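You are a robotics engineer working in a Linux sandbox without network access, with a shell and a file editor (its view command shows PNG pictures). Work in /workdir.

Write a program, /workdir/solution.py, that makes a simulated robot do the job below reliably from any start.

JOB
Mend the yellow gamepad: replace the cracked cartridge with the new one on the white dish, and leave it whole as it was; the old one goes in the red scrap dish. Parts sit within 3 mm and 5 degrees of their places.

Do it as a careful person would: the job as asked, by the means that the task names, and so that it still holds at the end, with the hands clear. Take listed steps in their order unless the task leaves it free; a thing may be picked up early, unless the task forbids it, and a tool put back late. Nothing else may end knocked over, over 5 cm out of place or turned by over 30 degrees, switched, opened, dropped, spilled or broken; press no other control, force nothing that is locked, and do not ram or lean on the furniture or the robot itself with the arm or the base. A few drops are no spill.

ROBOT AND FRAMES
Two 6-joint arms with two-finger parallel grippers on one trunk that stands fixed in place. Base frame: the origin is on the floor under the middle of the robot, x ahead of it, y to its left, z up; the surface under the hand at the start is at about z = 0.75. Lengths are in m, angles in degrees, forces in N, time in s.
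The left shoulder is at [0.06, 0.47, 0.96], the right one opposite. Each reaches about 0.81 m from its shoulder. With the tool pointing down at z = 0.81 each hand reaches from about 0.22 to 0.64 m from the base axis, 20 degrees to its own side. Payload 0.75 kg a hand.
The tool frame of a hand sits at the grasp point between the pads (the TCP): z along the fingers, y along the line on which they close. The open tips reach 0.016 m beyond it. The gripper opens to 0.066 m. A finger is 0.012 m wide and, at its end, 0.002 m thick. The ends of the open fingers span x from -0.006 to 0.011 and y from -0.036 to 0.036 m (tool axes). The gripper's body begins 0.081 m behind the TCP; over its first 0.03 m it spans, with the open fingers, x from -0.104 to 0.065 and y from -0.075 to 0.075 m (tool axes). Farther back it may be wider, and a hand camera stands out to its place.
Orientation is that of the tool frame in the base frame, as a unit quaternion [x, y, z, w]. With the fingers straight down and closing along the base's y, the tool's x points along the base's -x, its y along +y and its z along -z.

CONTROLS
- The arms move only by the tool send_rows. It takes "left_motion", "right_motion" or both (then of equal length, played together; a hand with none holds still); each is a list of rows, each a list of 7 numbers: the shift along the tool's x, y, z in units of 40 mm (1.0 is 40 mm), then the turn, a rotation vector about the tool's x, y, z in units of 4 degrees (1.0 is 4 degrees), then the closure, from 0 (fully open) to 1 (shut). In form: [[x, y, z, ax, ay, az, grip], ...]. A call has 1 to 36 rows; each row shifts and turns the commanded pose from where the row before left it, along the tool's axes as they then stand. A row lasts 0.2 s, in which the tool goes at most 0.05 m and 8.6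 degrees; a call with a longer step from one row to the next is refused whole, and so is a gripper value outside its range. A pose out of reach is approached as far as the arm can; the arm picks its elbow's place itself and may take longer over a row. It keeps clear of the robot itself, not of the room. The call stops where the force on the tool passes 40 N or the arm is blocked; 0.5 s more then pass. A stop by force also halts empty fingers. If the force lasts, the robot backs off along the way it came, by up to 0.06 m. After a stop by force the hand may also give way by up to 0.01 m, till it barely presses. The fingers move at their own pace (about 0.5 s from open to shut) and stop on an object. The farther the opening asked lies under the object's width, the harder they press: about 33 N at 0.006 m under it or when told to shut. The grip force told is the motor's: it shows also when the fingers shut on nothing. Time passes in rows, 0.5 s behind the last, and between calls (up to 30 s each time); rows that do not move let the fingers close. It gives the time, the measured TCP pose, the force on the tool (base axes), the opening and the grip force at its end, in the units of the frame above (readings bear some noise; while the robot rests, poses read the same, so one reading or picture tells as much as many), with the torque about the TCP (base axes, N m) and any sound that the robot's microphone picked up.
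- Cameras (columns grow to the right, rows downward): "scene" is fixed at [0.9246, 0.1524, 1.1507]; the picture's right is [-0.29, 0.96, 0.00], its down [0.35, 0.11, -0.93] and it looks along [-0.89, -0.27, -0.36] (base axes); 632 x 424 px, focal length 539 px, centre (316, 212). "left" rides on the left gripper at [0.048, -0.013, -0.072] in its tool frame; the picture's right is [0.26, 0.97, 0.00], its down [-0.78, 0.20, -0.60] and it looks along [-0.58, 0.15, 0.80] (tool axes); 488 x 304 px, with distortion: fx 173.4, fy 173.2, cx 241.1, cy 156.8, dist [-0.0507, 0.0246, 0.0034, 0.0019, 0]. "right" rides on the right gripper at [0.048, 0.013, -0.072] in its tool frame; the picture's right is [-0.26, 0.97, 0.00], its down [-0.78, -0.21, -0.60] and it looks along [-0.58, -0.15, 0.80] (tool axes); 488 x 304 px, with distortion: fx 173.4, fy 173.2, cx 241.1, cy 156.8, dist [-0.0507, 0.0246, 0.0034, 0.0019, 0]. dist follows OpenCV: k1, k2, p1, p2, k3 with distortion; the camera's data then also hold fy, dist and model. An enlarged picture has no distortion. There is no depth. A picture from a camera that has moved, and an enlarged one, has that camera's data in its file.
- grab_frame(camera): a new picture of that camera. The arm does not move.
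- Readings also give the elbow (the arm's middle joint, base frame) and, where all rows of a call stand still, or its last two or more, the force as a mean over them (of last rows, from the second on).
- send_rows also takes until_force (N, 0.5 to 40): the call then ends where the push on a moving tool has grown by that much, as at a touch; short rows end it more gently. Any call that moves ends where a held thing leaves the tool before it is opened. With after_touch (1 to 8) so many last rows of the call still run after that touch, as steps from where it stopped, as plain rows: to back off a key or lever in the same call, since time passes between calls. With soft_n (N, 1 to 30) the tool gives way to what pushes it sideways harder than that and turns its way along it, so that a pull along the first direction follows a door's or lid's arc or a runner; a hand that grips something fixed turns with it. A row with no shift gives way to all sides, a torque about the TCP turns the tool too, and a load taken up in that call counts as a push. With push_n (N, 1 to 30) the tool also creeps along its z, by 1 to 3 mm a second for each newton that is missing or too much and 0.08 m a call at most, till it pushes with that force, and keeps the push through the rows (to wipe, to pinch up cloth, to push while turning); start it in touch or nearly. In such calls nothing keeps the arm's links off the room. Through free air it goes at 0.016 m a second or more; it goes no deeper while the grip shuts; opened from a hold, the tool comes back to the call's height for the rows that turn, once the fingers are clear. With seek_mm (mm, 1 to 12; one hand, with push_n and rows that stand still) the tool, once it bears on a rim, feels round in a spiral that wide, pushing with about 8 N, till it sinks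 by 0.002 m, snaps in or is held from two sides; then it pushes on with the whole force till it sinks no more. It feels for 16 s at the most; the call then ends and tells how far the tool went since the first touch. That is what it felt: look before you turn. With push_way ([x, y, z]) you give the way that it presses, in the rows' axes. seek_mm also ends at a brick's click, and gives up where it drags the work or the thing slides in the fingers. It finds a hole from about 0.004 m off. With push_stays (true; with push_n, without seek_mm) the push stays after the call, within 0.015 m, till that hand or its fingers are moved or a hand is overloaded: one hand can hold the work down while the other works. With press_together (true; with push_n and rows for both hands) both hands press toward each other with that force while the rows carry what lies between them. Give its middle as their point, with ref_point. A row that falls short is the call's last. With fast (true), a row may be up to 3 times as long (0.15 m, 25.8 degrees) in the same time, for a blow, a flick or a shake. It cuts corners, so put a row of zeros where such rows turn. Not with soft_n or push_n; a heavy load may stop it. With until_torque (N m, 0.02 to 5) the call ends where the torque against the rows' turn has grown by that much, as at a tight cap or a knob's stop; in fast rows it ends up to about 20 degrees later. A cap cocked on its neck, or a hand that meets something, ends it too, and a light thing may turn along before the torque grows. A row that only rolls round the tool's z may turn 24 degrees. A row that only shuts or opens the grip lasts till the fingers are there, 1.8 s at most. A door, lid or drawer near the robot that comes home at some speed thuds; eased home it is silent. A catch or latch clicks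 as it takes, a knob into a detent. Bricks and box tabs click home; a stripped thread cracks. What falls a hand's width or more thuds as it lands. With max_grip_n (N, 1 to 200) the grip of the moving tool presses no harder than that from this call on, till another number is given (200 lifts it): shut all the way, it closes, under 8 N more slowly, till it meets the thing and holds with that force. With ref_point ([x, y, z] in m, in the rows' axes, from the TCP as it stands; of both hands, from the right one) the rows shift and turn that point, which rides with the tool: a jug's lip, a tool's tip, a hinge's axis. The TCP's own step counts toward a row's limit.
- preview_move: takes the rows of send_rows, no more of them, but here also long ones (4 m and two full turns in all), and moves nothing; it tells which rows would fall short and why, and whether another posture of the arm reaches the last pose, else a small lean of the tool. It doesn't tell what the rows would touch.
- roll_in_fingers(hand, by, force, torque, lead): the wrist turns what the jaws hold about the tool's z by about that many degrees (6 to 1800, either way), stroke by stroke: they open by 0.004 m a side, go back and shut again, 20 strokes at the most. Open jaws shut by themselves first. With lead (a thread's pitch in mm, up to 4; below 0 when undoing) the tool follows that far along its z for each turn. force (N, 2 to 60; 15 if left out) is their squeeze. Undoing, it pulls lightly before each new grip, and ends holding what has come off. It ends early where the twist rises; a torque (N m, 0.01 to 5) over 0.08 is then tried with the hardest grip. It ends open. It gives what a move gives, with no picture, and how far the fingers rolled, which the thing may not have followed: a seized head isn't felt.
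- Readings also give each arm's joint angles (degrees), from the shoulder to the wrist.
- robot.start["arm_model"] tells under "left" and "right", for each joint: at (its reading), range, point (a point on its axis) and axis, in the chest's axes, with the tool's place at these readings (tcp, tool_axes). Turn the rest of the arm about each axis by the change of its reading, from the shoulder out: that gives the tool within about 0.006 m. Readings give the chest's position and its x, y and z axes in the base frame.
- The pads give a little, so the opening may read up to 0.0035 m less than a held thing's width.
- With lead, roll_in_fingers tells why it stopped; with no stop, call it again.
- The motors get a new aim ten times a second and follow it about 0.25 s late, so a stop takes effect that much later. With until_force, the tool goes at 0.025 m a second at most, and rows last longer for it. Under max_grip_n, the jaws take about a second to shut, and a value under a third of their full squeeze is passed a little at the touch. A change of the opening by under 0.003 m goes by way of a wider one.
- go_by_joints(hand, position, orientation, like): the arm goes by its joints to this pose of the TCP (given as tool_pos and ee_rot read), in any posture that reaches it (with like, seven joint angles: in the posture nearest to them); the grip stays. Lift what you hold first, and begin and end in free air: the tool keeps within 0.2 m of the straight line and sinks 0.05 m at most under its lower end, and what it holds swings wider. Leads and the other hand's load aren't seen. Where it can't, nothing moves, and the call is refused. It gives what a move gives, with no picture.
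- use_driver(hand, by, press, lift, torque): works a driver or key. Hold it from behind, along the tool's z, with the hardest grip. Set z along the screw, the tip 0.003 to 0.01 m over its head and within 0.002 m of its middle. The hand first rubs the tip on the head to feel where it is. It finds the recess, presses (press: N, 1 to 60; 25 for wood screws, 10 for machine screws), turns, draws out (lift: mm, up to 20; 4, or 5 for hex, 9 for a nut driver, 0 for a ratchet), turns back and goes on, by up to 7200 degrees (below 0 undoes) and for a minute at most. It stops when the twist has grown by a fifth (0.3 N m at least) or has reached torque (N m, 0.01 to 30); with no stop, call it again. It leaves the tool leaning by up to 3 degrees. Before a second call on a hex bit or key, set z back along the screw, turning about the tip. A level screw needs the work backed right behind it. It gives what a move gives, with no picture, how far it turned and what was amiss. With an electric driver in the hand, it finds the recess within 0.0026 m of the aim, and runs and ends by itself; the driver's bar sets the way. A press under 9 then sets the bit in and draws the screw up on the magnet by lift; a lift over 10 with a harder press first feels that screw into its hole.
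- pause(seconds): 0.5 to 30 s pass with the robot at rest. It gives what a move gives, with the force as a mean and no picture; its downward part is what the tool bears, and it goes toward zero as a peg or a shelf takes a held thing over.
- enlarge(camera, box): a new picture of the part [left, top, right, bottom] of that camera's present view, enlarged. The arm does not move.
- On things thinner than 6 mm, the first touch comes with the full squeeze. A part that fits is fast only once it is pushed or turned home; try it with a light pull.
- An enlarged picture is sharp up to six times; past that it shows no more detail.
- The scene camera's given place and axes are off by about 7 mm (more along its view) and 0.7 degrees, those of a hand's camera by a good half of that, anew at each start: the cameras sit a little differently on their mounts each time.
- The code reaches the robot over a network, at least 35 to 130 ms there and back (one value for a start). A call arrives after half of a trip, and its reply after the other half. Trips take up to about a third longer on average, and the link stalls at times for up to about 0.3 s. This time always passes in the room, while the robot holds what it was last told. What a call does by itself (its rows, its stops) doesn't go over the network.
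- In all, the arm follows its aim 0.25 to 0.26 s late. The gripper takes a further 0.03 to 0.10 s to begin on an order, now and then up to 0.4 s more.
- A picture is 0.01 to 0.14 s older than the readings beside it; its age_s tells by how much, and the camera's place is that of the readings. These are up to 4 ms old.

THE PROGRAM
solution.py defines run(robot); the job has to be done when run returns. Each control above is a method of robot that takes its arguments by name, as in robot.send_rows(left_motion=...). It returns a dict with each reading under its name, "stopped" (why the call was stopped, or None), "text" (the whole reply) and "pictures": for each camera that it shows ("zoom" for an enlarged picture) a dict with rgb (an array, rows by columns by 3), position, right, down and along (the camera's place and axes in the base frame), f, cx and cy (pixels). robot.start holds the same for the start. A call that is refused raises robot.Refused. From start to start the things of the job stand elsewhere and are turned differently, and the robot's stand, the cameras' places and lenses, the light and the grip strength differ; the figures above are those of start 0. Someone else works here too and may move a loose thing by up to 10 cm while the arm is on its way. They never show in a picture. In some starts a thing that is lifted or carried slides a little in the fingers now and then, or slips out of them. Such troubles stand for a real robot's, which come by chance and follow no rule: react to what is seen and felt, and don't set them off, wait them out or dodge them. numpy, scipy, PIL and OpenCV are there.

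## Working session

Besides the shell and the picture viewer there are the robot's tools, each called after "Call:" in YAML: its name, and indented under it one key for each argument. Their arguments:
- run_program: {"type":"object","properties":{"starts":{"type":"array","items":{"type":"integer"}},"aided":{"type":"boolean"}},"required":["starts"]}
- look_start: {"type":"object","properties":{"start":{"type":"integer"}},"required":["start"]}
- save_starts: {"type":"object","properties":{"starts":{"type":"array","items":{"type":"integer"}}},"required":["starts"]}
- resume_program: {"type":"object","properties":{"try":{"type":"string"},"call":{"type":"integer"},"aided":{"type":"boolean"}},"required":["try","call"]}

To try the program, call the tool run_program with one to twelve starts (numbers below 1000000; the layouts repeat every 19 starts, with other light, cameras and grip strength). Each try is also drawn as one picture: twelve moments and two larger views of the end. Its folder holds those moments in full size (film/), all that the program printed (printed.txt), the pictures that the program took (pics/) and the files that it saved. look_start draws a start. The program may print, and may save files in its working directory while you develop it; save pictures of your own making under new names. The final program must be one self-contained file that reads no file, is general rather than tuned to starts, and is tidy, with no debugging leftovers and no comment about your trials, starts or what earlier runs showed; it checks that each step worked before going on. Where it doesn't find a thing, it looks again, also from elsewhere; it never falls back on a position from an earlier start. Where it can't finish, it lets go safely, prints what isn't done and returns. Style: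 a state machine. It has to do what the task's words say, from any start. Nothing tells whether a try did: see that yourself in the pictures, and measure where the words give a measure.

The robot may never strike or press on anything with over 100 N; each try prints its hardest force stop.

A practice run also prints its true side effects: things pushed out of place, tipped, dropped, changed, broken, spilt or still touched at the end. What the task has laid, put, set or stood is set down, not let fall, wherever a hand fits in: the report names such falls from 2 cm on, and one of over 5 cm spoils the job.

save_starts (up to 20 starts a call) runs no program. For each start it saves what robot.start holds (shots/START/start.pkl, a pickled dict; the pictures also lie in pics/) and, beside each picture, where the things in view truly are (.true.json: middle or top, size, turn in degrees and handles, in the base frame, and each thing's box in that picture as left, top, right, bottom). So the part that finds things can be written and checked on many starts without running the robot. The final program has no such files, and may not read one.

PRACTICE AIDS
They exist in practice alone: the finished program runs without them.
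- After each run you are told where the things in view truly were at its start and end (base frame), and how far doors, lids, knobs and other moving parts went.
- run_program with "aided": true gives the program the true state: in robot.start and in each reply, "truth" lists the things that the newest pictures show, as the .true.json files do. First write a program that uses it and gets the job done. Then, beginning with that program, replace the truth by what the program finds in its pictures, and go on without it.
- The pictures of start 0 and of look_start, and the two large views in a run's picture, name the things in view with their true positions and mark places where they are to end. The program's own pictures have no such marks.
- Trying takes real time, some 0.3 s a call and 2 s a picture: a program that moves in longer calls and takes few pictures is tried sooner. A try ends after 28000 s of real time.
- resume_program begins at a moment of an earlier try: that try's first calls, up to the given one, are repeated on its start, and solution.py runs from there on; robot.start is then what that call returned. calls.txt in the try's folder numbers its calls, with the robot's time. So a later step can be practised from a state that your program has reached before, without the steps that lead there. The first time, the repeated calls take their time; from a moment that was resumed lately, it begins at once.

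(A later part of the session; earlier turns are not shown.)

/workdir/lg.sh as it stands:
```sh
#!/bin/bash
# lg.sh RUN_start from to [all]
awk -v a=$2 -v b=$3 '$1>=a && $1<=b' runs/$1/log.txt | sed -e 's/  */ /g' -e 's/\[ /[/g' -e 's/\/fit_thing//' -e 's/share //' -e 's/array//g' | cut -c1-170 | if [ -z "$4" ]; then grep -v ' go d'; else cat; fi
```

```bash
cd /workdir && cat src/e_hand.py src/f_plan.py src/x_dev.py src/y_drop.py src/y_res.py
```

```text
# ---------------------------------------------------------------- hands

class Hand(Arm):
    """An arm with its camera, and the part that it holds with that part's pose in the hand."""

    def __init__(self, robot, side, heard):
        super().__init__(robot, side, heard)
        self.lens = View(robot.start["pictures"][side])
        self.mount = self.told_mount = inverse(self.reading) @ self.lens.told
        self.calibration = 0.0
        self.part = self.hold = None
        self.hold_seen = self.stale = False

    @property
    def camera(self):
        return self.pose @ self.mount

    def bodies(self):
        """What the hand's camera always has before it."""
        held = [(self.part.solids, self.pose @ self.hold)] if self.part else []
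        return held + [(finger_solids(self.gap), self.pose)]

    def points(self):
        held = apply(self.hold, self.part.corners) if self.part else np.zeros((0, 3))
        return np.r_[hand_points(self.gap), held]

    def picture(self):
        return View(self.robot.grab_frame(camera=self.side)["pictures"][self.side])

    def close_up(self, point, width):
        """An enlarged picture that shows so much round a point."""
        seen, size = apply(inverse(self.camera), point), self.lens.size
        half = size / 2 * np.clip(width / max(seen[2], 0.01) * self.lens.f / size[0], 1 / 6, 1)
        middle = np.clip(self.lens.pixels(seen), half, size - half)
        box = [int(round(v)) for v in (*(middle - half), *(middle + half))]
        return View(self.robot.enlarge(camera=self.side, box=box)["pictures"]["zoom"])

    def calibrate(self):
        """Finds from the fingers' outlines how the camera truly sits on the hand."""
        shots = []
        for gap in (0.036, 0.060):
            self.open_to(gap)
            view = self.close_up(apply(self.pose, -6 * MM * UP), 0.11)
            shots.append((view, self.told_mount, finger_solids(self.gap), [], []))
        self.open_to(FULL_GAP)
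        fit = fitted(shots, np.eye(4), [4 * MM] * 3 + [0.005] * 3, 12 * MM, np.zeros(3))
        if fit.share > self.calibration:
            self.mount, self.calibration = inverse(fit.pose) @ self.told_mount, fit.share

    def levelled(self, seen, known):
        """A seen pose, swung about the fingertips and lifted till it has the tilt and the height of a known one."""
        axis = np.cross(seen[:3, :3] @ known[2, :3], UP)
        swing = pose(self.pose[:3, 3], rotation(unit(axis) * np.arcsin(size_of(axis))))
        level = swing @ shifted(seen, -self.pose[:3, 3])
        return raised(level, known[2, 3] - level[2, 3])


# ---------------------------------------------------------------- the table from above

def pinkness(looks):
    return looks[..., 1] - looks[..., 2] / 1.5


def coloured(looks, colour):
    """Where looks, counted from the table's, are of a colour."""
    light, red, yellow = np.moveaxis(looks, -1, 0)
    pink = pinkness(looks)
    return {"bare": (pink > -0.018) & (pink < 0.04),
            "yellow": (yellow > 0.12) & (red < 0.1),
            "red": red > 0.16,
            "teal": (pink < -0.06) & (yellow < 0) & (light < 0.05),
            "brown": (pink < -0.03) & (light < -0.3),
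            "grey": (pink < -0.015) & (light < -0.45),
            "black": light < -0.75}[colour]


class Chart:
    """A grid over the work area: where bare table was seen, and what follows from that."""

    CELL, CORNER, SHAPE = 2.5 * MM, np.array([0.05, -0.65]), (300, 480)
    TRUNK_FRONT, TRUNK_TOP = 0.185, 0.075      # of the robot's cross-beam; its top over the table
    CLUTTER, BULK = 0.03, 0.085                # heights taken for small and for large unknown things

    def __init__(self):
        self.places = self.CORNER + self.CELL * np.moveaxis(np.indices(self.SHAPE), 0, -1)
        self.votes = np.zeros(self.SHAPE)
        self.bare = np.zeros(self.SHAPE, bool)
        self.ground = np.zeros(self.SHAPE, np.float32)

    def at(self, grid, points):
        cells = np.rint((points[..., :2] - self.CORNER) / self.CELL).astype(int)
        cells = np.clip(cells, 0, np.array(self.SHAPE) - 1)
        return grid[cells[..., 0], cells[..., 1]]

    def disc(self, radius):
        return cv2.getStructuringElement(cv2.MORPH_ELLIPSE, (2 * int(round(radius / self.CELL)) + 1,) * 2)

    def patch(self, outline, margin):
        corners = np.int32(np.rint((outline[:, :2] - self.CORNER) / self.CELL))
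        return cv2.dilate(cv2.fillPoly(np.zeros(self.SHAPE, np.uint8), [corners[:, ::-1].copy()], 1), self.disc(margin))

    def footprint(self, thing, margin=0.0):
        return self.patch(apply(thing.pose, thing.outline), margin + 12 * MM * thing.tipped)

    def from_above(self, view, camera, ahead, z):
        """The looks of a picture on a level plane, counted from the table's look, and where the plane is in sight."""
        hidden = np.zeros(view.size[::-1], np.uint8)
        for solids, t in ahead:
            for solid in solids:
                corners = view.pixels(apply(inverse(camera) @ t, solid.outline(inverse(camera) @ t)))
                cv2.fillPoly(hidden, [np.int32(np.clip(corners, -3e4, 3e4))], 1)
        pixels = view.pixels(apply(inverse(camera), np.dstack([self.places, np.full(self.SHAPE, z)])))
        seen = view.holds(pixels, 2) & (sampled(cv2.dilate(hidden, np.ones((7, 7))), pixels) == 0)
        looks = cv2.GaussianBlur(sampled(view.looks, pixels), (0, 0), 0.8)
        middle = looks[seen & (np.abs(self.places - (0.42, -0.12)) < (0.17, 0.3)).all(-1)]
        if len(middle) < 200:
            return looks, np.zeros_like(seen)
        bright = middle[middle[:, 0] > np.percentile(middle[:, 0], 75) - 0.6]
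        table = np.median(bright[np.abs(pinkness(bright) - np.percentile(pinkness(bright), 70)) < 0.012], 0)
        return looks - table, seen

    def add(self, view, camera, ahead):
        looks, seen = self.from_above(view, camera, ahead, TABLE_Z)
        looks = cv2.GaussianBlur(looks, (0, 0), 1.0)
        self.votes += (seen & (looks[..., 0] > -0.9)) * np.where(coloured(looks, "bare"), 1, -1)

    def complete(self, things):
        """Takes whatever is on the table and is neither bare nor one of the known things for an obstacle."""
        bare = cv2.morphologyEx(np.uint8(self.votes > 0), cv2.MORPH_CLOSE, self.disc(5 * MM))
        pieces, _ = ndimage.label(cv2.morphologyEx(bare, cv2.MORPH_OPEN, self.disc(5 * MM)))
        if not pieces.any():
            raise Trouble("the table is not in sight")
        self.bare = pieces == np.argmax(np.bincount(pieces[pieces > 0]))
        table = cv2.fillConvexPoly(np.zeros_like(bare), cv2.convexHull(cv2.findNonZero(np.uint8(self.bare))), 1)
        unknown = cv2.erode(np.maximum.accumulate(table), self.disc(10 * MM)) & ~self.bare
        for thing in things:
            unknown &= self.footprint(thing, 15 * MM) == 0
        self.ground = np.float32(np.maximum(self.CLUTTER * cv2.morphologyEx(unknown, cv2.MORPH_OPEN, self.disc(7 * MM)),
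                                            self.BULK * cv2.morphologyEx(unknown, cv2.MORPH_OPEN, self.disc(45 * MM))))
        self.ground[self.places[..., 0] < self.TRUNK_FRONT] = self.TRUNK_TOP

    def newcomers(self, view, camera, ahead, zone):
        """Charts what a picture shows standing on a zone of bare table; whether there is anything."""
        looks, seen = self.from_above(view, camera, ahead, TABLE_Z + 8 * MM)
        solid = seen & np.any([coloured(looks, colour) for colour in ("black", "grey", "teal", "brown", "red")], 0)
        patches, _ = ndimage.label(cv2.morphologyEx(np.uint8(solid & self.bare), cv2.MORPH_OPEN, self.disc(5 * MM)))
        found = (patches > 0) & np.isin(patches, patches[zone > 0])
        self.bare &= ~found
        self.ground[found] = self.CLUTTER
        return found.any()

    def tops(self, things):
        """How high things reach at each place or just beside it."""
        tops = TABLE_Z + self.ground
        for thing in things:
            tops = np.maximum(tops, self.footprint(thing) * np.float32(thing.pose[2, 3] + thing.height))
        return cv2.dilate(tops, self.disc(12 * MM))

    def room(self, things):
        """How far the table is bare round each place."""
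        free = self.bare.copy()
        for thing in things:
            free &= self.footprint(thing) == 0
        return ndimage.distance_transform_edt(free) * self.CELL

    def likely_poses(self, view, camera, ahead, thing, allowed, floor):
        """The poses on a floor at which a picture shows a patch of the thing's colour and outline, the best first."""
        looks, seen = self.from_above(view, camera, ahead, floor + thing.middle[2])
        alike = np.float32(np.where(seen, coloured(looks, thing.colour), 0.3))
        half = int((size_of(thing.outline).max() + 20 * MM) / self.CELL)
        yaws = np.arange(0, max(thing.period, DEG), 7.5 * DEG)
        scores = []
        for yaw in yaws:
            corners = apply(flat_pose(0, 0, 0, yaw), thing.outline)[:, 1::-1] / self.CELL + half
            inside = cv2.fillPoly(np.zeros((2 * half + 1,) * 2, np.uint8), [np.int32(np.rint(corners))], 1)
            around = cv2.dilate(inside, self.disc(18 * MM)) - cv2.dilate(inside, self.disc(5 * MM))
            scores.append(cv2.filter2D(alike, -1, inside / inside.sum() - around / around.sum()))
        score, best = np.max(scores, 0) * allowed, np.argmax(scores, 0)
        poses = []
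        while len(poses) < 3 and score.max() > 0.3:
            cell = np.unravel_index(score.argmax(), self.SHAPE)
            poses.append(flat_pose(*self.places[cell], floor, yaws[best[cell]]))
            score[size_of(self.places - self.places[cell]) < half * self.CELL] = 0
        return poses


# ---------------------------------------------------------------- choosing hands and grasps

LEANS = np.radians([20, 28, 35, 10, 0, -15])


def strain(hand, poses, points, chart, tops, spare=0.0):
    """How awkward poses are for a hand: far off, near the end of its roll, or with its points close to things."""
    wrist = hand.chain.stretch(poses)
    stretch = size_of(wrist)
    roll = np.abs(wrapped(yaw_of(poses) - np.arctan2(wrist[..., 1], wrist[..., 0])))
    points = apply_all(poses, points)
    overlap = np.maximum(chart.at(tops, points) + 6 * MM - points[..., 2], 0)
    cost = (np.maximum(stretch - 0.53, 0) / 0.02) ** 2 + (np.maximum(25 * DEG - roll, 0) / (8 * DEG)) ** 2
    cost += np.minimum(overlap / (4 * MM), 6).sum(-1)
    return np.where((stretch < 0.592 - spare) & (roll > 5 * DEG + 10 * spare), cost, np.inf)


def posture_cost(hand, goal):
    """What speaks against the arm's posture at a pose and just over it: out of reach, or its wrist nearly straight."""
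    postures = [hand.chain.posture(hand.as_read(raised(goal, height)), 4 * DEG) for height in (0, 0.06)]
    if any(q is None for q in postures):
        return np.inf
    return (max(30 * DEG - min(q[4] for q in postures), 0) / (5 * DEG)) ** 2


def cheapest(options):
    """Of options (cost, choice, [(hand, pose), ...]), the least cost with the postures counted in, and its choice."""
    least, best = np.inf, None
    for cost, choice, stops in sorted(options, key=lambda option: option[0])[:300]:
        if cost >= least:
            break
        cost += sum(posture_cost(hand, goal) for hand, goal in stops)
        if cost < least:
            least, best = cost, choice
    return least, best


def turns_of(part):
    """The turns at which a part can be grasped."""
    return np.arange(0, 2 * np.pi - DEG, part.period or 15 * DEG)


def parking_poses(part, stance, near, chart, room):
    """Poses on bare table for a part in this stance, and what speaks against each."""
    cells = np.argwhere(room[::8, ::8] > 25 * MM) * 8
    turns = np.radians([0, 30, -30, 60, -60, 90, -90, 135, -135, 180])
    poses = np.array([flat_pose(0, 0, TABLE_Z, turn) @ stance for turn in turns])[None].repeat(len(cells), 0)
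    poses[..., :2, 3] = chart.places[cells[:, 0], cells[:, 1]][:, None]
    margin = chart.at(room, apply_all(poses, part.outline)).min(-1)
    costs = size_of(poses[..., :2, 3] - near[:2]) / 0.06 + np.abs(turns) / (60 * DEG)
    costs += (np.maximum(40 * MM - margin, 0) / (8 * MM)) ** 2
    keep = (margin > 17 * MM) & (size_of(poses[..., :2, 3] - near[:2]) < 0.35)
    return poses[keep], costs[keep]


# ================================================================ dev only
import pickle, time, traceback
np.set_printoptions(precision=1,suppress=True,linewidth=200)
U=np.array([1e3,1e3,1e3,57.3,57.3,57.3]); LOG=[]; FITS=[]; WIDES=[]; CLOCK=[0]; TRUTH={}
def log(*a): LOG.append('%6.1f '%CLOCK[0]+' '.join(str(x) for x in a))
def pack(v): return {k:x for k,x in v.__dict__.items() if k!='looks'}|dict(rgb=cv2.imencode('.jpg',v.rgb.astype(np.uint8),[cv2.IMWRITE_JPEG_QUALITY,98,cv2.IMWRITE_JPEG_SAMPLING_FACTOR,cv2.IMWRITE_JPEG_SAMPLING_FACTOR_444])[1])
def number(v):
    if hasattr(v,'nr'): return v.nr
    v.nr=len(SEEN); SEEN.append(0); return pack(v)
_note=Arm.note
def note(self,reply):
    n=len(self.heard); _note(self,reply); CLOCK[0]=reply['time_s']
    if len(self.heard)>n: log('      HEARD',self.heard[n:])
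    if reply.get('stopped'): log('      STOPPED',reply['stopped'],'gap',self.gap)
    for t in reply.get('truth') or []:
        if 'centre' in t: TRUTH[t['name']]=t
Arm.note=note
_press=Arm.press
def press(self,f):
    p=self.pose; _press(self,f); log('    press moved',gap_between(p,self.pose)*U,'F',self.force)
Arm.press=press
_follow=Arm.follow
def follow(self,poses,speed,free=True):
    p0=self.pose; _follow(self,poses,speed,free)
    log('    %s %s d'%(self.side[0],'go' if free else 'GO'),(poses[-1][:3,3]-p0[:3,3])*1000,'err',(self.pose[:3,3]-poses[-1][:3,3])*1000,'F',self.force,'gap %.1f'%(self.gap*1000),'w%d'%(self.q[4]/DEG))
Arm.follow=follow
_fitted=fitted
def fitted(shots,guess,spread,reach,pivot):
    f=_fitted(shots,guess,spread,reach,pivot); who=traceback.extract_stack(limit=4)
    tag='/'.join(w.name for w in who[:-1])
    FITS.append(dict(tag=tag,t=CLOCK[0],shots=[(number(s[0]),s[1],*[plain(x) for x in s[2:]]) for s in shots],guess=guess,spread=spread,reach=reach,pivot=pivot,pose=f.pose,share=f.share))
    log('    fit#%d %s %s share %.2f n %d'%(len(FITS)-1,tag,shots[0][2][0].material,f.share,f.count),gap_between(guess@pose(pivot),f.pose@pose(pivot))*U)
    return f
SEEN=[]
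def plain(x):
    if isinstance(x,Solid): return dict(x.__dict__,kind=type(x).__name__)
    if isinstance(x,(list,tuple)): return [plain(y) for y in x]
    return x
_lp=Chart.likely_poses
def lp(self,view,camera,ahead,thing,allowed,*a):
    P=_lp(self,view,camera,ahead,thing,allowed,*a); log('    likely',thing.name,[np.r_[p[:2,3]*1000,yaw_of(p)/DEG].round() for p in P])
    if not hasattr(view,'wide'): view.wide=len(WIDES); WIDES.append(dict(view=pack(view),camera=camera,ahead=plain(ahead),t=CLOCK[0]))
    WIDES[view.wide]['camera']=camera
    return P
Chart.likely_poses=lp
_nc=Chart.newcomers
def nc(self,view,camera,ahead,zone):
    looks,seen=self.from_above(view,camera,ahead,TABLE_Z+8*MM); z=(zone>0)&seen
    WIDES.append(dict(view=pack(view),camera=camera,ahead=plain(ahead),t=CLOCK[0],zone=zone,bare=self.bare.copy()))
    r=_nc(self,view,camera,ahead,zone)
    log('  ZONE',r,'seen %.2f'%seen[zone>0].mean(),'light',(np.percentile(looks[z][:,0],[0,10,50])*100) if z.any() else '','pink',(np.percentile(pinkness(looks[z]),[0,10,50])*1000) if z.any() else ''); return r
Chart.newcomers=nc
def wrap(name):
    f=getattr(Mender,name)
    def g(self):
        t0=time.process_time()
        if name!='choose': log(name.upper(),getattr(self.part,'name',''),getattr(self.hand,'side',''))
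        try: r=f(self)
        except Exception as e: log('  !!',type(e).__name__,e); raise
        if name=='choose' and r in (State.TAKE,State.LAY,State.SEAT):
            g_=self.grasp; log('CHOOSE',self.part.name,self.bound_for.name,self.hand.side,'turn %d lean %d'%(yaw_of(g_)/DEG,np.arcsin(g_[2,0])/DEG),'to',self.target[:3,3]*1000,'%d'%(yaw_of(self.target)/DEG),'helper' if self.helper is not None else '','cpu %.1f'%(time.process_time()-t0))
        if name=='survey':
            log('  found',[(t.name,np.r_[t.pose[:2,3]*1000,yaw_of(t.pose)/DEG].round()) for t in self.loose_things()],[round(h.calibration,2) for h in self.hands]); CHARTS.append(dict(votes=self.chart.votes,bare=self.chart.bare,tops=self.tops()))
            if STOP_AFTER_SURVEY: return State.DONE
        return r
    setattr(Mender,name,g)
MOST_TROUBLES=4; MOST_STEPS=70; CHARTS=[]; STOP_AFTER_SURVEY=False
for _n in 'survey choose take lay seat diagnose inspect recover'.split(): wrap(_n)
def run(robot):
    try: Mender(robot).run()
    finally:
        open('log.txt','w').write('\n'.join(LOG)+'\n')
        pickle.dump(dict(fits=FITS,wides=[{k:v for k,v in w.items() if k!='keep'} for w in WIDES],charts=CHARTS),open('log.pkl','wb'))
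        print('t',CLOCK[0],'cpu %.0f'%time.process_time(),'fits',len(FITS))

# dev only: open the fingers at random moments of a carry
RNG=None; DROPS=[0]; MOST_TROUBLES=12; MOST_STEPS=130; P_DROP=0.5; MOST_DROPS=4
_travel=Mender.travel
def travel(self,hand,goal):
    global RNG
    if RNG is None: RNG=np.random.default_rng(int(abs(self.robot.start['left_tool_pos'][0])*1e5+abs(self.robot.start['right_tool_pos'][1])*1e8))
    if not hand.part or hand.part.__dict__.get('dropped',0)>DROPS[0]-1>=0 or DROPS[0]>=MOST_DROPS or RNG.random()>P_DROP: return _travel(self,hand,goal)
    def cut(poses,speed,free=True):
        del hand.follow
        f=RNG.random(); hand.follow(poses[:int(f*len(poses))+1],speed,free)
        DROPS[0]+=1; hand.part.dropped=DROPS[0]; p=hand.pose@hand.hold
        hand.open_to(hand.part.width+8*MM); hand.open_to(0)
        log('DROP',hand.part.name,'at %.2f'%f,'in pad frame',(inverse(self.pad.pose)@p)[:3,3]*1000)
        print('drop',hand.part.name,'%.0f'%CLOCK[0],(inverse(self.pad.pose)@p)[:3,3]*1000)
        hand.close_up(p[:3,3]*(1,1,0)+UP*0.77,0.14)
        raise Trouble('dropped')
    hand.follow=cut
    try: _travel(self,hand,goal)
    finally: hand.__dict__.pop('follow',None)
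Mender.travel=travel
_nf=Mender.note_found
def nf(self,hand,thing,seen):
    a=thing.place is Place.ASTRAY; _nf(self,hand,thing,seen)
    if a: log('FOUND',thing.name,thing.place.name,(inverse(self.pad.pose)@seen)[:3,3]*1000,'tilt %.0f'%(np.arccos(seen[2,2])/DEG))
Mender.note_found=nf

# dev only: resume with both grips on the table
_init=Mender.__init__
def init(self,robot):
    robot.start['pictures']={k:robot.grab_frame(camera=k)['pictures'][k] for k in ('left','right')}
    if 'arm_model' not in robot.start: print('no arm model')
    _init(self,robot)
    self.old.place=Place.DISH; self.new.seat=self.old.seated(STICK,SOCKET_FLOOR).seat; self.old.place=Place.DISH; self.new.place=Place.PAD
    for g,xy,pl in zip(self.grips,((0.35,-0.31),(0.332,-0.364)),(Place.ASTRAY,Place.TABLE)):
        g.pose=flat_pose(*xy,TABLE_Z,-91*DEG); g.place=pl
Mender.__init__=init
```

```bash
cd /workdir && sed -n 1,340p src/g_job.py
```

```text
# ---------------------------------------------------------------- the job

class State(Enum):
    SURVEY = auto()
    CHOOSE = auto()
    TAKE = auto()
    LAY = auto()
    SEAT = auto()
    DIAGNOSE = auto()
    INSPECT = auto()
    RECOVER = auto()
    GIVE_UP = auto()
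    DONE = auto()


# Places of the left hand as (x, y, z, heading, lean); the right hand's are their mirror images.
REST = (0.38, 0.30, 1.04, -90, 45)
VIEWPOINTS = [REST, (0.40, 0.11, 1.05, -90, 40), (0.32, 0.13, 1.06, 180, -9), (0.46, 0.40, 1.0, -90, 35),
              (0.27, 0.22, 1.02, 180, 0), (0.30, 0.20, 1.0, -90, 30)]
BETWEEN_HANDS = np.array([0.36, 0.0, TABLE_Z])
FAR, NEAR = 24 * MM, 6 * MM        # how far from its supposed place a thing is looked for
HOVER = 40 * MM
HOLD_DOWN = 18.0
MOST_TROUBLES, MOST_STEPS = 14, 150


class Mender:
    """The state machine: each state is a method that returns the next state."""

    def __init__(self, robot):
        self.robot, self.heard = robot, []
        self.hands = [Hand(robot, side, self.heard) for side in ("left", "right")]
        self.chart = Chart()
        self.pad, self.dish, self.cover = new_pad(), new_dish(), new_cover().seated(0, PAD_TOP)
        self.grips = [new_grip().seated(x, GRIP_FOOT) for x in (STICK, -STICK)]
        self.old, self.new = new_cartridge("cracked cartridge", "brown"), new_cartridge("new cartridge", "teal")
        self.old.place = Place.PAD
        self.parts = [*self.grips, self.cover, self.old, self.new]
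        self.hand = self.part = self.grasp = self.target = self.bound_for = self.helper = None
        self.troubles = self.fumbles = 0      # in all, and since the last part was taken

    def run(self):
        states = {State.SURVEY: self.survey, State.CHOOSE: self.choose, State.TAKE: self.take, State.LAY: self.lay,
                  State.SEAT: self.seat, State.DIAGNOSE: self.diagnose, State.INSPECT: self.inspect,
                  State.RECOVER: self.recover}
        state = State.SURVEY
        for _ in range(MOST_STEPS):
            if state not in states:
                break
            try:
                state = states[state]()
            except Moved:
                state = State.CHOOSE
            except (Trouble, self.robot.Refused) as trouble:
                print("Trouble in %s: %s" % (state.name, trouble))
                self.troubles, self.fumbles = self.troubles + 1, self.fumbles + 1
                state = State.RECOVER if self.troubles < MOST_TROUBLES else State.GIVE_UP
        if state is not State.DONE:
            self.give_up()

    # ------------------------------------------------------------ what is known

    def steps_left(self):
        """Parts with the places that they still have to go to, in order."""
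        if self.old.place is not Place.DISH or self.new.place is not Place.PAD:
            steps = [(part, Place.TABLE) for part in (*self.grips, self.cover)]
            steps += [(self.old, Place.DISH), (self.new, Place.PAD)]
        else:
            steps = [(grip, Place.TABLE) for grip in self.grips if self.cover.place is not Place.PAD]
            steps += [(part, Place.PAD) for part in (self.cover, *self.grips)]
        return [(part, place) for part, place in steps if part.place is not place]

    def pose_of(self, part):
        if part.place is Place.HAND:
            return self.hand.pose @ self.hand.hold
        return self.pad.pose @ part.seat if part.place is Place.PAD else part.pose

    def loose_parts(self):
        return [part for part in self.parts if part.place in (Place.TABLE, Place.ASTRAY)]

    def loose_things(self, *but):
        things = [self.pad, self.dish, *self.loose_parts()]
        return [thing for thing in things if thing.pose is not None and thing not in but]

    def is_on_pad(self, part):
        return apply(self.pose_of(part), part.middle)[2] > TABLE_Z + PAD_TOP * MM

    def is_at_seat(self, t, seat):
        return size_of((t - self.pad.pose @ seat)[:2, 3]) < 8 * MM

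    def tops(self, *but):
        self.pad.height = (SHAFT_TOP + 7 * any(grip.place is Place.PAD for grip in self.grips)) * MM
        return self.chart.tops(self.loose_things(*but))

    def dress_pad(self):
        """Gives the gamepad the shape that it has with the parts now on it."""
        solids = shell_solids()
        if self.cover.place is Place.PAD:
            solids += moved(cover_solids(0), 0, PAD_TOP)
        elif self.cover.place is not Place.ASTRAY:
            for x in (STICK, -STICK):
                colours = ["teal"]
                if self.old.seat is not None and self.old.seat[0, 3] * x > 0:
                    colours = [part.colour for part in (self.old, self.new) if part.place is Place.PAD]
                shape = cartridge_solids(colours[0], PAD_TOP - SOCKET_FLOOR) if colours else socket_solids()
                solids += moved(shape, x, SOCKET_FLOOR)
        for grip in self.grips:
            if grip.place is Place.PAD:
                solids += moved(grip.solids, grip.seat[0, 3] / MM, GRIP_FOOT)
        self.pad.solids = solids

    def now_at(self, part, place):
        part.place = place
        self.dress_pad()

    def lose(self, part, t):
        """Notes that a part has come to rest somewhere near this pose."""
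        part.pose = flat_pose(*t[:2, 3], TABLE_Z, yaw_of(t))
        self.now_at(part, Place.ASTRAY)

    def note_found(self, hand, thing, seen):
        """Notes where a thing was seen; a part stays astray unless it stands where it may stay."""
        if thing.place is Place.ASTRAY:
            if self.chart.at(self.chart.footprint(self.dish), seen[:3, 3]):
                self.now_at(thing, Place.DISH if thing is self.old else Place.ASTRAY)
            elif seen[2, 3] < TABLE_Z + 10 * MM and tilt_of(seen) < 10 * DEG:
                self.now_at(thing, Place.TABLE)
        thing.pose = seen if thing.place is Place.ASTRAY else hand.levelled(seen, ON_TABLE)

    def other(self, hand):
        return self.hands[hand is self.hands[0]]

    def is_fast(self, before):
        """Whether the part in work is snapped in, by the last sound that it made."""
        for sound in reversed(self.heard):
            if "snap" in sound or "pop" in sound:
                return "snap" in sound
        return before

    # ------------------------------------------------------------ seeing

    def fit_thing(self, hand, thing, view, guess, reach):
        """The fit of a thing that stands about at a pose, or None if it doesn't show there."""
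        astray, spin = thing.place is Place.ASTRAY, 0.3 if thing.period else 1e-4
        if thing is self.pad:
            spread = [0.02] * 3 + [0.07] * 3 if reach > NEAR else [0.01] * 3 + [0.03] * 3
        else:
            spread = [0.02, 0.02, 0.01, 0.1, 0.1, spin] if astray else [0.02, 0.02, 0.005, 1e-4, 1e-4, spin]
        floors = (self.dish, self.pad) if astray or thing.place is Place.DISH else ()
        behind = [(floor.solids, floor.pose) for floor in floors]
        other = self.other(hand)
        ahead = (other.bodies() if size_of((other.pose - guess)[:3, 3]) < 0.1 else []) + hand.bodies()
        solids = thing.solids if (inverse(guess) @ hand.camera)[2, 3] > thing.middle[2] else thing.solids[::-1]
        fit = fitted([(view, hand.camera, solids, behind, ahead)], guess, spread, reach, thing.middle)
        return fit if fit.share > 0.55 and fit.count > 20 else None

    def guesses(self, hand, thing, view):
        """The poses that a wide picture suggests for a thing; a part astray may also lie on the gamepad."""
        chart, astray = self.chart, thing.place is Place.ASTRAY
        allowed = chart.places[..., 0] < 0.7
        if thing.pose is not None:
            allowed &= size_of(chart.places - thing.pose[:2, 3]) < 0.2
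        for known in self.loose_things(thing) if thing in self.parts else []:
            if known in self.parts or not astray:
                allowed &= chart.footprint(known, 4 * MM if astray else 10 * MM) == 0
        shot = view, hand.camera, hand.bodies(), thing
        poses = chart.likely_poses(*shot, allowed, TABLE_Z)
        if astray:
            poses += chart.likely_poses(*shot, allowed * chart.footprint(self.pad), TABLE_Z + PAD_TOP * MM)
            poses += [] if thing.seat is None else [raised(self.pad.pose @ thing.seat, thing.rim / 2)]
        return poses

    def is_twin(self, part, t):
        """Whether what was seen at a pose is the like of a part on the other stick."""
        if part.place is not Place.ASTRAY or part.seat is None or part is self.cover:
            return False
        return self.is_at_seat(t, pose(part.seat[:3, 3] * (-1, 1, 1)))

    def search(self, hand, thing, view):
        """Looks for a thing in a wide picture, then closely at the likeliest places; its pose, or None."""
        astray, best = thing.place is Place.ASTRAY, None
        for guess in self.guesses(hand, thing, view):
            if thing.pose is not None:
                turn = wrapped(yaw_of(guess) - yaw_of(thing.pose), thing.period) if thing.period else 0
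                guess = flat_pose(*guess[:3, 3], yaw_of(thing.pose) + turn)
            close = hand.close_up(apply(guess, thing.middle), thing.span + 2 * FAR)
            turns = {2 * np.pi: [0, -12, 12], 0: [0]}.get(thing.period, [0, -15, 15, -30, 30, 45])
            starts = [guess @ flat_pose(0, 0, 0, turn * DEG) for turn in turns]
            for start in starts + (thing.on_its_side(guess) if astray else []):
                fit = self.fit_thing(hand, thing, close, start, FAR)
                if fit and (best is None or fit.share > best.share) and not self.is_twin(thing, fit.pose):
                    best = fit
                if fit and fit.share > (0.92 if astray else 0.8):
                    break
            if best and not astray:
                break
        return best.pose if best and best.share > (0.7 if astray else 0) else None

    def draw_chart(self, shots, correction):
        """Charts the table, and shifts all that is known so that it agrees best with the fingertips' readings."""
        self.chart = Chart()
        for view, camera, ahead in shots:
            self.chart.add(view, correction @ camera, [(solids, correction @ t) for solids, t in ahead])
        for thing in self.loose_things():
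            thing.pose = correction @ thing.pose
        for hand in self.hands:
            hand.anchor(np.eye(4), correction)
            hand.stale = False
        self.chart.complete(self.loose_things())

    def look(self, hand, thing, reach):
        """Measures where a thing stands, and corrects the hand's readings by it; searches if it has gone."""
        view = hand.close_up(apply(thing.pose, thing.middle), thing.span + 2 * reach)
        fit = self.fit_thing(hand, thing, view, thing.pose, reach)
        if fit is None and reach < FAR:
            fit = self.fit_thing(hand, thing, view, thing.pose, FAR)
        finder, seen = hand, fit and fit.pose
        for eye in (hand, self.other(hand)):
            if seen is None:
                finder, seen = eye, self.search(eye, thing, eye.picture())
        if seen is None:
            if thing in self.loose_parts():
                self.lose(thing, thing.pose)
            raise Trouble("the %s is not in sight" % thing.name)
        level = seen if thing.place is Place.ASTRAY else finder.levelled(seen, thing.pose)
        change = gap_between(thing.pose, level)
        stayed = size_of(change[:3]) < reach and size_of(change[3:]) < 12 * DEG
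        if thing is not self.pad:
            thing.pose = level
        elif stayed or finder.stale:
            finder.stale = False
        else:
            thing.pose, self.other(finder).stale = level, True
        finder.anchor(seen, thing.pose)
        if not stayed or finder is not hand:
            raise Moved()
        return view

    def look_at_held(self, hand):
        """Measures how a part lies in the fingers; the last measure stands unless the part has clearly slid."""
        part = hand.part
        if abs(hand.gap - part.gap) > 3 * MM:
            raise Trouble("the %s is not well in the fingers" % part.name)
        if part.tipped:
            return
        view = hand.close_up(apply(hand.pose @ hand.hold, part.middle), part.span)
        behind = [(thing.solids, inverse(hand.pose) @ thing.pose) for thing in (self.dish, self.pad)]
        shot = view, hand.mount, part.solids, behind, [(finger_solids(hand.gap), np.eye(4))]
        unchanged = Fit([shot], hand.hold, [1e-6] * 6, 0, part.middle).share if hand.hold_seen else 0
        for reach in (4 * MM, 12 * MM):
            fit = fitted([shot], hand.hold, [0.004, 0.0003, 0.004, 0.005, 0.06, 0.005], reach, part.middle)
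            if unchanged > max(fit.share - 0.15, 0.5):
                return
            if fit.share > 0.5 and fit.count > 25:
                hand.hold, hand.hold_seen = fit.pose, True
                return
        raise Trouble("the %s does not show in the fingers" % part.name)

    def sits_well(self, hand, part):
        """Whether a close look shows a part in its seat."""
        seat = self.pad.pose @ part.seat
        view = hand.close_up(apply(seat, part.middle), part.span)
        under = shell_solids() + (moved(cover_solids(0), 0, PAD_TOP) if part in self.grips else [])
        solids = part.solids if part.snaps else cartridge_solids(part.colour, PAD_TOP - SOCKET_FLOOR)
        over = [grip for grip in self.grips if part is self.cover and grip.place is Place.PAD]
        ahead = [(grip.solids, self.pose_of(grip)) for grip in over]
        shot = view, hand.camera, solids, [(under, self.pad.pose)], ahead + hand.bodies()
        fit = fitted([shot], seat, [0.001, 0.001, 0.004, 0.03, 0.03, 0.02], 3 * MM, part.middle)
        off = gap_between(seat @ pose(part.middle), fit.pose @ pose(part.middle))
        return fit.share > 0.45 and size_of(off[:2]) < 2 * MM and off[2] < 3 * MM and size_of(off[3:]) < 4 * DEG

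    # ------------------------------------------------------------ moving

    def rise_for(self, hand, poses):
        """How much higher than at these poses a hand has to be to clear all things, and parts wherever they are."""
        points = apply_all(poses, hand.points())
        tops = np.maximum(self.chart.at(self.tops(), points), TABLE_Z + self.new.height)
        return np.maximum((tops - points[..., 2]).max(-1) + (12 if hand.part else 20) * MM, 0)

    def travel(self, hand, goal):
        """Goes to a pose, rising as much as it takes to pass over everything."""
        if not hand.aligned:
            hand.align()
        poses = hand.route(goal)
        apart = np.abs(np.subtract.outer(*[np.arange(len(poses))] * 2))
        poses[:, 2, 3] += np.maximum(self.rise_for(hand, poses) - 8 * MM * np.maximum(apart - 2, 0), 0).max(1)
        hand.follow([*poses, goal], 0.12 if hand.part else 0.22)

    def go_to(self, hand, place):
        x, y, z, heading, lean = place
        mirror = 1 if hand.side == "left" else -1
        goal = pose((x, y * mirror, z), tool_axes(heading * mirror * DEG, lean * DEG))
        if np.abs(gap_between(hand.pose, goal) / np.repeat([0.03, 0.15], 3)).max() > 1:
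            if hand.pose[2, 3] < TABLE_Z + 0.1:
                hand.move(raised(hand.pose, 0.04), 0.12)
            self.travel(hand, goal)

    def withdraw(self, hand):
        self.go_to(hand, REST)
        if hand.closure > 0 and not hand.part:
            hand.open_to(FULL_GAP)

    def withdraw_both(self):
        for hand in self.hands:
            self.withdraw(hand)

    def let_go(self, hand, part):
        """Opens round a part and rises clear of it."""
        hand.relax()
        hand.open_to(part.width + 12 * MM)
        hand.part = None
        hand.move(raised(hand.pose, 0.04), 0.05, free=False)

    def hold_pad_down(self):
        """The other hand presses its closed fingers on the gamepad, beside the cover and clear of the buttons."""
        hand, press = self.other(self.hand), self.helper
        hand.open_to(0)
        self.travel(hand, raised(self.pad.pose @ press, 0.05))
        self.look(hand, self.pad, FAR)
        hand.move(raised(self.pad.pose @ press, 0.02))
        self.look(hand, self.pad, NEAR)
        hand.touch_down(self.pad.pose @ press)
        hand.press(HOLD_DOWN)

    def is_taken(self, hand):
        """Looks from beside the held part's place on the table whether something has been put there meanwhile."""
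        hover = raised(self.target @ inverse(hand.hold), HOVER)
        ways = apply(flat_pose(0, 0, 0, yaw_of(hover)), np.array([(-35, 55, 0), (-35, -55, 0), (0, 0, 0)]) * MM)
        spots = [raised(spot, self.rise_for(hand, spot)) for spot in (shifted(hover, way) for way in ways)]
        costs = (0, 2, 20) if hand.side == "left" else (2, 0, 20)
        _, spot = cheapest([(cost, spot, [(hand, spot)]) for cost, spot in zip(costs, spots)])
        self.travel(hand, hover if spot is None else spot)
        zone = self.chart.patch(apply(self.target, hand.part.outline), 10 * MM)
        return self.chart.newcomers(hand.picture(), hand.camera, hand.bodies(), zone)

    def hover_over_pad(self):
        """Brings a hand to where it has a good close view of the gamepad."""
        tops, options = self.tops(self.pad), []
```

```bash
cd /workdir && sed -n 340,700p src/g_job.py
```

```text
        tops, options = self.tops(self.pad), []
        for hand in self.hands:
            for turn in np.arange(0, 360, 30) * DEG:
                for lean in LEANS:
                    goal = self.pad.pose @ pose(UP * 0.085, tool_axes(turn, lean))
                    cost = strain(hand, goal, hand_points(FULL_GAP), self.chart, tops) + (hand is not self.hand)
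                    options.append((cost + abs(lean - 25 * DEG) * 4 + abs(np.sin(turn)), (hand, goal), [(hand, goal)]))
        _, choice = cheapest(options)
        if choice is None:
            raise Trouble("the gamepad is out of reach")
        self.hand, goal = choice
        self.withdraw(self.other(self.hand))
        self.travel(self.hand, goal)
        self.hand.open_to(FULL_GAP)
        self.look(self.hand, self.pad, FAR)
        return self.look(self.hand, self.pad, NEAR)

    # ------------------------------------------------------------ planning

    def targets(self, part, start, place):
        """The poses that a part may be given at a place, and what speaks against each."""
        if place is Place.TABLE:
            things = self.loose_things()
            if part in self.grips and self.cover.place is Place.PAD:
                choice = self.plan(self.cover, Place.TABLE)
                if choice:
                    self.cover.pose = choice[2]
                    things.append(self.cover)
            near = BETWEEN_HANDS if part.place is Place.TABLE else self.pad.pose[:3, 3]
            return parking_poses(part, part.stance(yaw_of(start)), near, self.chart, self.chart.room(things))
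        if place is Place.DISH:
            poses = [self.dish.pose @ flat_pose(0, 0, DISH_FLOOR * MM, turn) for turn in np.arange(0, 360, 15) * DEG]
        else:
            turns = turns_of(part) if part.period else [0]
            poses = [self.pad.pose @ part.seat @ flat_pose(0, 0, 0, turn) for turn in turns]
        costs = np.abs(wrapped(yaw_of(np.array(poses)) - yaw_of(start))) / (90 * DEG)
        if part is self.cover:
            costs = np.array([0.0, 12.0])
        return np.array(poses), costs

    def helper_options(self, hand, turn):
        """Where the other hand may best hold the gamepad down while this one works at such a turn: cost and pose."""
        helper, tops, side = self.other(hand), self.tops(self.pad), np.sign(np.cos(turn))
        options = []
        for swing in np.radians([0, 15, -15, 30, -30, 45, -45]):
            for lean in np.radians([40, 32]):
                press = pose((side * 0.048, -0.009, PAD_TOP * MM + 5 * MM * np.sin(lean)),
                             tool_axes(turn + np.pi + swing, lean))
                goal = self.pad.pose @ press
                cost = strain(helper, goal, hand_points(0), self.chart, tops) + (swing / 0.5) ** 2 + (lean < 35 * DEG)
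                options.append((cost, press, [(helper, goal)]))
        return cheapest(options)

    def crowding(self, t):
        """How nearly the fingers of a hand at this pose open toward the nearest stick beside them."""
        ways = (apply(self.pad.pose, np.outer((STICK, -STICK), (MM, 0, 0))) - t[:3, 3])[:, :2]
        return abs(t[:2, 1] @ unit(min((way for way in ways if size_of(way) > 10 * MM), key=size_of)))

    def grasps(self, part):
        """The ways to take a part, each as cost, hand, grasp and helper's place."""
        start, on_pad = self.pose_of(part), self.is_on_pad(part)
        held_down = on_pad and part.snaps and not part.tipped and self.is_at_seat(start, part.seat)
        tops, points = self.tops(part, self.pad if on_pad else None), hand_points(part.width + 12 * MM)
        for hand in self.hands:
            for turn in (0, np.pi) if held_down or part.tipped else turns_of(part):
                extra, helper, leans = 0, None, LEANS[:4] if part.tipped else LEANS
                if held_down:
                    extra, helper = self.helper_options(hand, turn + yaw_of(inverse(self.pad.pose) @ start))
                    close = helper is not None and abs(helper[0, 3] - part.seat[0, 3]) < 0.04
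                    extra, leans = extra + 3 * (not close), LEANS[int(close):3]
                for lean in leans:
                    grasp = part.grasp(turn, lean)
                    cost = extra + strain(hand, start @ grasp, points, self.chart, tops)
                    cost += ((lean - LEANS[int(part.tipped)]) / (15 * DEG)) ** 2 + on_pad * self.crowding(start @ grasp)
                    yield cost + np.random.rand() * min(self.troubles, 4), hand, grasp, helper

    def plan(self, part, place):
        """The easiest hand, grasp, target and helper's place for moving a part, or None."""
        start, laden = self.pose_of(part), part.place is Place.HAND
        poses, costs = self.targets(part, start, place)
        tops = self.tops(part, {Place.PAD: self.pad, Place.DISH: self.dish}.get(place))
        points, spare = hand_points(part.width + 12 * MM), 0.02 * (place is Place.TABLE)
        options = []
        for cost, hand, grasp, helper in [(0, self.hand, inverse(self.hand.hold), None)] if laden else self.grasps(part):
            if cost < np.inf and len(poses):
                totals = cost + costs + strain(hand, poses @ grasp, points, self.chart, tops, spare)
                for k in np.argsort(totals)[:4]:
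                    stops = [(hand, poses[k] @ grasp)] + ([] if laden else [(hand, start @ grasp)])
                    options.append((totals[k], (hand, grasp, poses[k], helper), stops))
        return cheapest(options)[1]

    # ------------------------------------------------------------ states

    def survey(self):
        """Looks over the table with both hands, till both have seen the gamepad and all loose things are found."""
        self.dress_pad()
        missing = [self.dish, *self.loose_parts()]
        shots, tips, eyes = [], [], set()
        self.withdraw_both()
        for hand in self.hands:
            hand.forget()
        for viewpoint in VIEWPOINTS:
            for hand in self.hands:
                self.go_to(hand, viewpoint)
                if hand.calibration < 0.7 and not hand.part:
                    hand.calibrate()
            for hand in [hand for hand in self.hands if hand.calibration > 0.45]:
                view = hand.picture()
                seen = self.search(hand, self.pad, view)
                if seen is not None:
                    if not eyes:
                        self.pad.pose = hand.levelled(seen, ON_TABLE)
                    hand.anchor(seen, self.pad.pose)
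                    shots.append((view, hand.camera, hand.bodies()))
                    tips.append((hand.pose[:3, 3], hand.reading[:3, 3]))
                    eyes.add(hand)
                for thing in list(missing) if hand in eyes else []:
                    seen = self.search(hand, thing, view)
                    if seen is not None:
                        self.note_found(hand, thing, seen)
                        missing.remove(thing)
            if len(eyes) == 2 and len(shots) > 2 and not missing:
                self.draw_chart(shots, flat_match(*zip(*tips)))
                return State.CHOOSE
        for part in self.parts:
            if eyes and part in missing and self.dish not in missing:
                self.now_at(part, Place.ASTRAY)
        raise Trouble("the %s is nowhere to be seen" % (missing[0] if eyes and missing else self.pad).name)

    def choose(self):
        """Picks the next step and plans it."""
        steps = self.steps_left()
        if not steps:
            return State.INSPECT
        self.part, self.bound_for = steps[0]
        held = self.hand and self.hand.part
        if held and (self.fumbles > 1 or held is not self.part):
            self.part, self.bound_for = held, Place.TABLE
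        elif self.part is self.old and self.old.seat is None:
            return State.DIAGNOSE
        if self.part.tipped:
            self.bound_for = Place.TABLE
        choice = self.plan(self.part, self.bound_for)
        if choice is None and self.bound_for is not Place.TABLE:
            self.bound_for, self.troubles = Place.TABLE, self.troubles + 1
            choice = self.plan(self.part, self.bound_for)
        if choice is None:
            raise Trouble("no hand can move the %s" % self.part.name)
        self.hand, self.grasp, self.target, self.helper = choice
        self.withdraw(self.other(self.hand))
        if not held:
            return State.TAKE
        return State.SEAT if self.bound_for is Place.PAD else State.LAY

    def take(self):
        """Grasps a part and lifts it clear."""
        hand, part = self.hand, self.part
        on_pad, carrier = self.is_on_pad(part), self.pad if part.place is Place.PAD else part

        def aim(height):
            return raised(self.pose_of(part) @ self.grasp, height)

        self.travel(hand, aim(0.055))
        hand.open_to(part.width + 12 * MM)
        self.look(hand, carrier, FAR)
        if self.helper is not None:
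            self.hold_pad_down()
        hand.move(aim(0.022))
        self.look(hand, carrier, 2 * NEAR)
        hand.settle(aim(0.018), 2 * MM)
        hand.move(aim(0), 0.04)
        self.look(hand, carrier, NEAR)
        hand.settle(aim(0), 0.9 * MM)
        self.heard.clear()
        hand.open_to(0)
        if abs(hand.gap - part.gap) > 2.5 * MM:
            raise Trouble("the fingers have missed the %s" % part.name)
        start = hand.pose
        if self.helper is not None:
            self.pull(part, start)
        hand.part, hand.hold, hand.hold_seen, self.fumbles = part, inverse(self.grasp), False, 0
        self.now_at(part, Place.HAND)
        hand.move(raised(start, (part.clearance() if on_pad else 4 * MM) + 8 * MM), 0.03, free=False)
        self.look_at_held(hand)
        if on_pad:
            self.look(hand, self.pad, 2 * NEAR)
        return State.CHOOSE

    def pull(self, part, start):
        """Pulls a snapped part up, harder step by step, till the hand rises."""
        hand = self.hand
        for height in np.arange(3, 25, 3) * MM:
            hand.move(raised(start, height), 0.02, free=False)
            if hand.pose[2, 3] - start[2, 3] > (3 if not self.is_fast(True) else 8) * MM:
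                return
        hand.move(start, 0.02, free=False)
        raise Trouble("the %s does not come off" % part.name)

    def lay(self):
        """Sets the held part down on the table or in the scrap dish."""
        hand, part = self.hand, self.part
        tipped, sure = part.tipped, self.fumbles < 2
        if sure and self.bound_for is Place.TABLE and self.is_taken(hand):
            self.fumbles += 1
            return State.CHOOSE
        self.travel(hand, raised(self.target @ inverse(hand.hold), HOVER))
        if self.bound_for is Place.DISH:
            inside = inverse(self.dish.pose) @ self.target
            self.look(hand, self.dish, FAR)
            self.target = self.dish.pose @ inside
            hand.settle(raised(self.target @ inverse(hand.hold), 0.025), 3 * MM)
        if sure:
            self.look_at_held(hand)
        hand.touch_down(self.target @ inverse(hand.hold))
        landed = hand.pose @ hand.hold
        hand.anchor(landed, raised(landed, (self.target - landed)[2, 3]))
        part.pose = flat_pose(*(hand.pose @ hand.hold)[:3, 3], yaw_of(self.target))
        self.now_at(part, self.bound_for)
        self.let_go(hand, part)
        if tipped:
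            self.lose(part, part.pose)
            return State.SURVEY
        self.look(hand, part, 2 * NEAR)
        return State.CHOOSE

    def seat(self):
        """Lowers the held part into its seat and presses it home."""
        hand, part = self.hand, self.part
        seat = inverse(self.pad.pose) @ self.target

        def aim(height):
            return raised(self.pad.pose @ seat, height) @ inverse(hand.hold)

        def measure():
            """The part's offset from its seat."""
            self.look(hand, self.pad, NEAR)
            self.look_at_held(hand)
            return gap_between(self.pad.pose @ seat, hand.pose @ hand.hold)[:3]

        self.travel(hand, aim(part.clearance() + 0.015))
        self.look(hand, self.pad, FAR)
        self.heard.clear()
        aside, tries, force = np.zeros(3), 0, 0
        for _ in range(36):
            off = measure()
            miss = size_of((off - aside)[:2])
            if off[2] < 3 * MM and (self.is_fast(False) if part.snaps else force or off[2] < 1.5 * MM):
                break
            if off[2] < part.rim - 3.5 * MM and force < 30:
                force += 10
                hand.press(force)
            elif off[2] > part.clearance() + 2 * MM and miss > 2.5 * MM:
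                hand.move(aim(part.clearance() + 5 * MM), 0.04)
            elif miss > 0.9 * MM or off[2] > part.rim + 4 * MM or force:
                hand.move(shifted(aim(part.rim + 2 * MM), aside), 0.025, free=not force)
                force = 0
            else:
                hand.move(shifted(aim(min(off[2], part.rim) - 6 * MM), aside), 0.015, free=False)
                aside[:2] = np.random.normal(0, 0.3 * MM * min(tries, 4), 2)
                tries += 1
        else:
            raise Trouble("the %s does not go in" % part.name)
        self.now_at(part, Place.PAD)
        self.let_go(hand, part)
        self.look(hand, self.pad, 2 * NEAR)
        return State.CHOOSE if self.sits_well(hand, part) else State.INSPECT

    def diagnose(self):
        """Tells the cracked cartridge from the sound one by its scorched colour."""
        view = self.hover_over_pad()
        corners = np.array([(x, y, SOCKET_FLOOR + 14.3) for x in (-9, -8, 8, 9) for y in (-9, -8, 8, 9)])
        redness = {}
        for x in (STICK, -STICK):
            spots = view.pixels(apply(inverse(self.hand.camera) @ self.pad.pose, (corners + (x, 0, 0)) * MM))
            redness[x] = np.median(sampled(view.looks, spots[None])[..., 1])
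        if abs(redness[STICK] - redness[-STICK]) < 0.1:
            raise Trouble("the two cartridges look alike")
        self.new.seat = self.old.seated(max(redness, key=redness.get), SOCKET_FLOOR).seat
        self.dress_pad()
        return State.CHOOSE

    def inspect(self):
        """Checks the parts that were put in; if the gamepad is whole, takes the hands away."""
        self.hover_over_pad()
        for part in (self.cover, *self.grips) if self.cover.place is Place.PAD else (self.new,):
            if part.place is Place.PAD and not self.sits_well(self.hand, part):
                self.lose(part, self.pose_of(part))
                raise Trouble("the %s does not sit well" % part.name)
        if self.steps_left():
            return State.CHOOSE
        self.withdraw_both()
        return State.DONE

    def recover(self):
        """Takes the load off the arms, notes whether a part has slipped out, and rises clear."""
        for hand in self.hands:
            low = hand.pose[2, 3] < TABLE_Z + 0.08
            if low or hand.part:
                hand.relax()
            if hand.part and hand.gap < hand.part.gap - 8 * MM:
                self.lose(hand.part, hand.pose @ hand.hold)
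                hand.part = None
            if low and not hand.part and hand.gap > 5 * MM:
                hand.open_to(max(hand.gap, self.part.width + 12 * MM))
            if low:
                hand.move(raised(hand.pose, 0.03), 0.04, free=False)
        return State.SURVEY

    def set_aside(self):
        """Sets down the part that is still held, if any."""
        if self.hand and self.hand.part:
            self.fumbles = 2
            self.choose()
            self.lay()

    def give_up(self):
        """Sets down what is held, takes the hands away and tells what is left to do."""
        for action in (self.recover, self.set_aside, self.withdraw_both):
            try:
                action()
            except (Trouble, self.robot.Refused) as trouble:
                print("While giving up: %s" % trouble)
        left = ["%s to the %s" % (part.name, place.name.lower()) for part, place in self.steps_left()]
        print("Not done: %s." % ("; ".join(left) or "the last check"))


def run(robot):
    Mender(robot).run()
```

```bash
cd /workdir && ls runs | tail -8; ls runs/042_start136; ./lg.sh 042_start136 0 2000 | grep -v 'fit#' | head -50; cat vf.py
```

```text
038_start159
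038_start160
039_start148
040_start136
040_start137
040_start148
041_start136
042_start136
calls.txt
film
film.png
log.pkl
log.txt
pics
printed.txt
solution.py
 359.5 SURVEY 
 377.4 likely gamepad [([365., -150., 165.])]
 377.4 likely gamepad [([340., -185., -90.])]
 377.4 likely scrap dish [([330., -22., 97.])]
 377.4 likely thumb grip [([390., -350., 0.]), ([375., -223., 0.]), ([330., -200., 0.])]
 377.4 likely thumb grip [([340., -208., 0.]), ([342., -160., 0.]), ([370., -230., 0.])]
 377.4 likely thumb grip [([330., -362., 0.]), ([390., -350., 0.]), ([245., -225., 0.])]
 399.3 likely gamepad [([332., -195., -90.])]
 399.3 likely thumb grip [([292., -218., 0.]), ([382., -210., 0.]), ([382., -180., 0.])]
 399.3 likely thumb grip [([332., -140., 0.]), ([310., -190., 0.]), ([358., -218., 0.])]
 399.3 likely gamepad [([332., -168., -90.])]
 399.3 likely thumb grip [([388., -353., 0.]), ([340., -158., 0.]), ([340., -205., 0.])]
 399.3 likely thumb grip [([345., -158., 0.]), ([345., -200., 0.])]
 426.3 likely gamepad []
 426.3 likely thumb grip [([370., -138., 0.]), ([352., -113., 0.]), ([372., -205., 0.])]
 426.3 likely thumb grip [([362., -118., 0.]), ([365., -182., 0.])]
 426.3 likely gamepad [([330., -178., -98.])]
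 426.3 likely thumb grip [([388., -350., 0.]), ([338., -208., 0.]), ([342., -153., 0.])]
 426.3 likely thumb grip [([332., -200., 0.]), ([338., -153., 0.])]
 445.8 likely gamepad []
 445.8 likely thumb grip []
 445.8 likely thumb grip []
 445.8 likely gamepad [([350., -200., -98.])]
 445.8 likely thumb grip [([390., -353., 0.]), ([328., -192., 0.]), ([328., -138., 0.])]
 445.8 likely thumb grip [([340., -208., 0.]), ([342., -160., 0.])]
 460.7 likely gamepad [([322., -163., -98.])]
 460.7 likely thumb grip [([342., -172., 0.]), ([352., -113., 0.]), ([368., -147., 0.])]
 460.7 likely thumb grip [([335., -145., 0.])]
 460.7 likely gamepad [([325., -172., -90.])]
 460.7 likely thumb grip [([342., -155., 0.]), ([388., -350., 0.]), ([345., -200., 0.])]
 460.7 likely thumb grip [([335., -200., 0.]), ([335., -158., 0.])]
 480.0 likely gamepad []
 480.0 likely thumb grip []
 480.0 likely thumb grip []
 480.0 likely gamepad [([330., -188., -98.])]
 480.0 likely thumb grip [([388., -350., 0.]), ([330., -205., 0.]), ([332., -147., 0.])]
 480.0 likely thumb grip [([335., -205., 0.]), ([338., -155., 0.])]
 480.0 !! Trouble the thumb grip is nowhere to be seen
 480.0 RECOVER 
 480.0 SURVEY 
 492.6 likely gamepad [([365., -147., 172.])]
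 492.6 likely gamepad [([340., -185., -90.])]
 492.6 likely scrap dish [([330., -22., 97.])]
 492.6 likely thumb grip [([390., -350., 0.]), ([375., -223., 0.]), ([332., -200., 0.])]
 492.6 likely thumb grip [([338., -208., 0.]), ([342., -160., 0.]), ([370., -233., 0.])]
 492.6 likely thumb grip [([330., -360., 0.]), ([390., -350., 0.]), ([245., -225., 0.])]
 506.9 likely gamepad [([332., -192., -90.])]
 506.9 likely thumb grip [([290., -220., 0.]), ([382., -210., 0.]), ([325., -160., 0.])]
 506.9 likely thumb grip [([332., -140., 0.]), ([310., -188., 0.]), ([338., -210., 0.])]
 506.9 likely gamepad [([330., -170., -90.])]
from devfit import *
import sys
L=loadlog(sys.argv[1]); ims=[]; s=float(sys.argv[3]) if len(sys.argv)>3 else 1
for k in map(int,sys.argv[2].split(',')):
    f=L['fits'][k]; g=refit(f); im=draw(g,0,s) if g.sets else bright(f['shots'][0][0]['rgb'],0.6,s)
    cv2.putText(im,'#%d t%.0f'%(k,f['t']),(4,34),0,0.5,(0,255,255),1); ims.append(im)
save('tmp/a.png',ims,int(1500//(488*s)))
```

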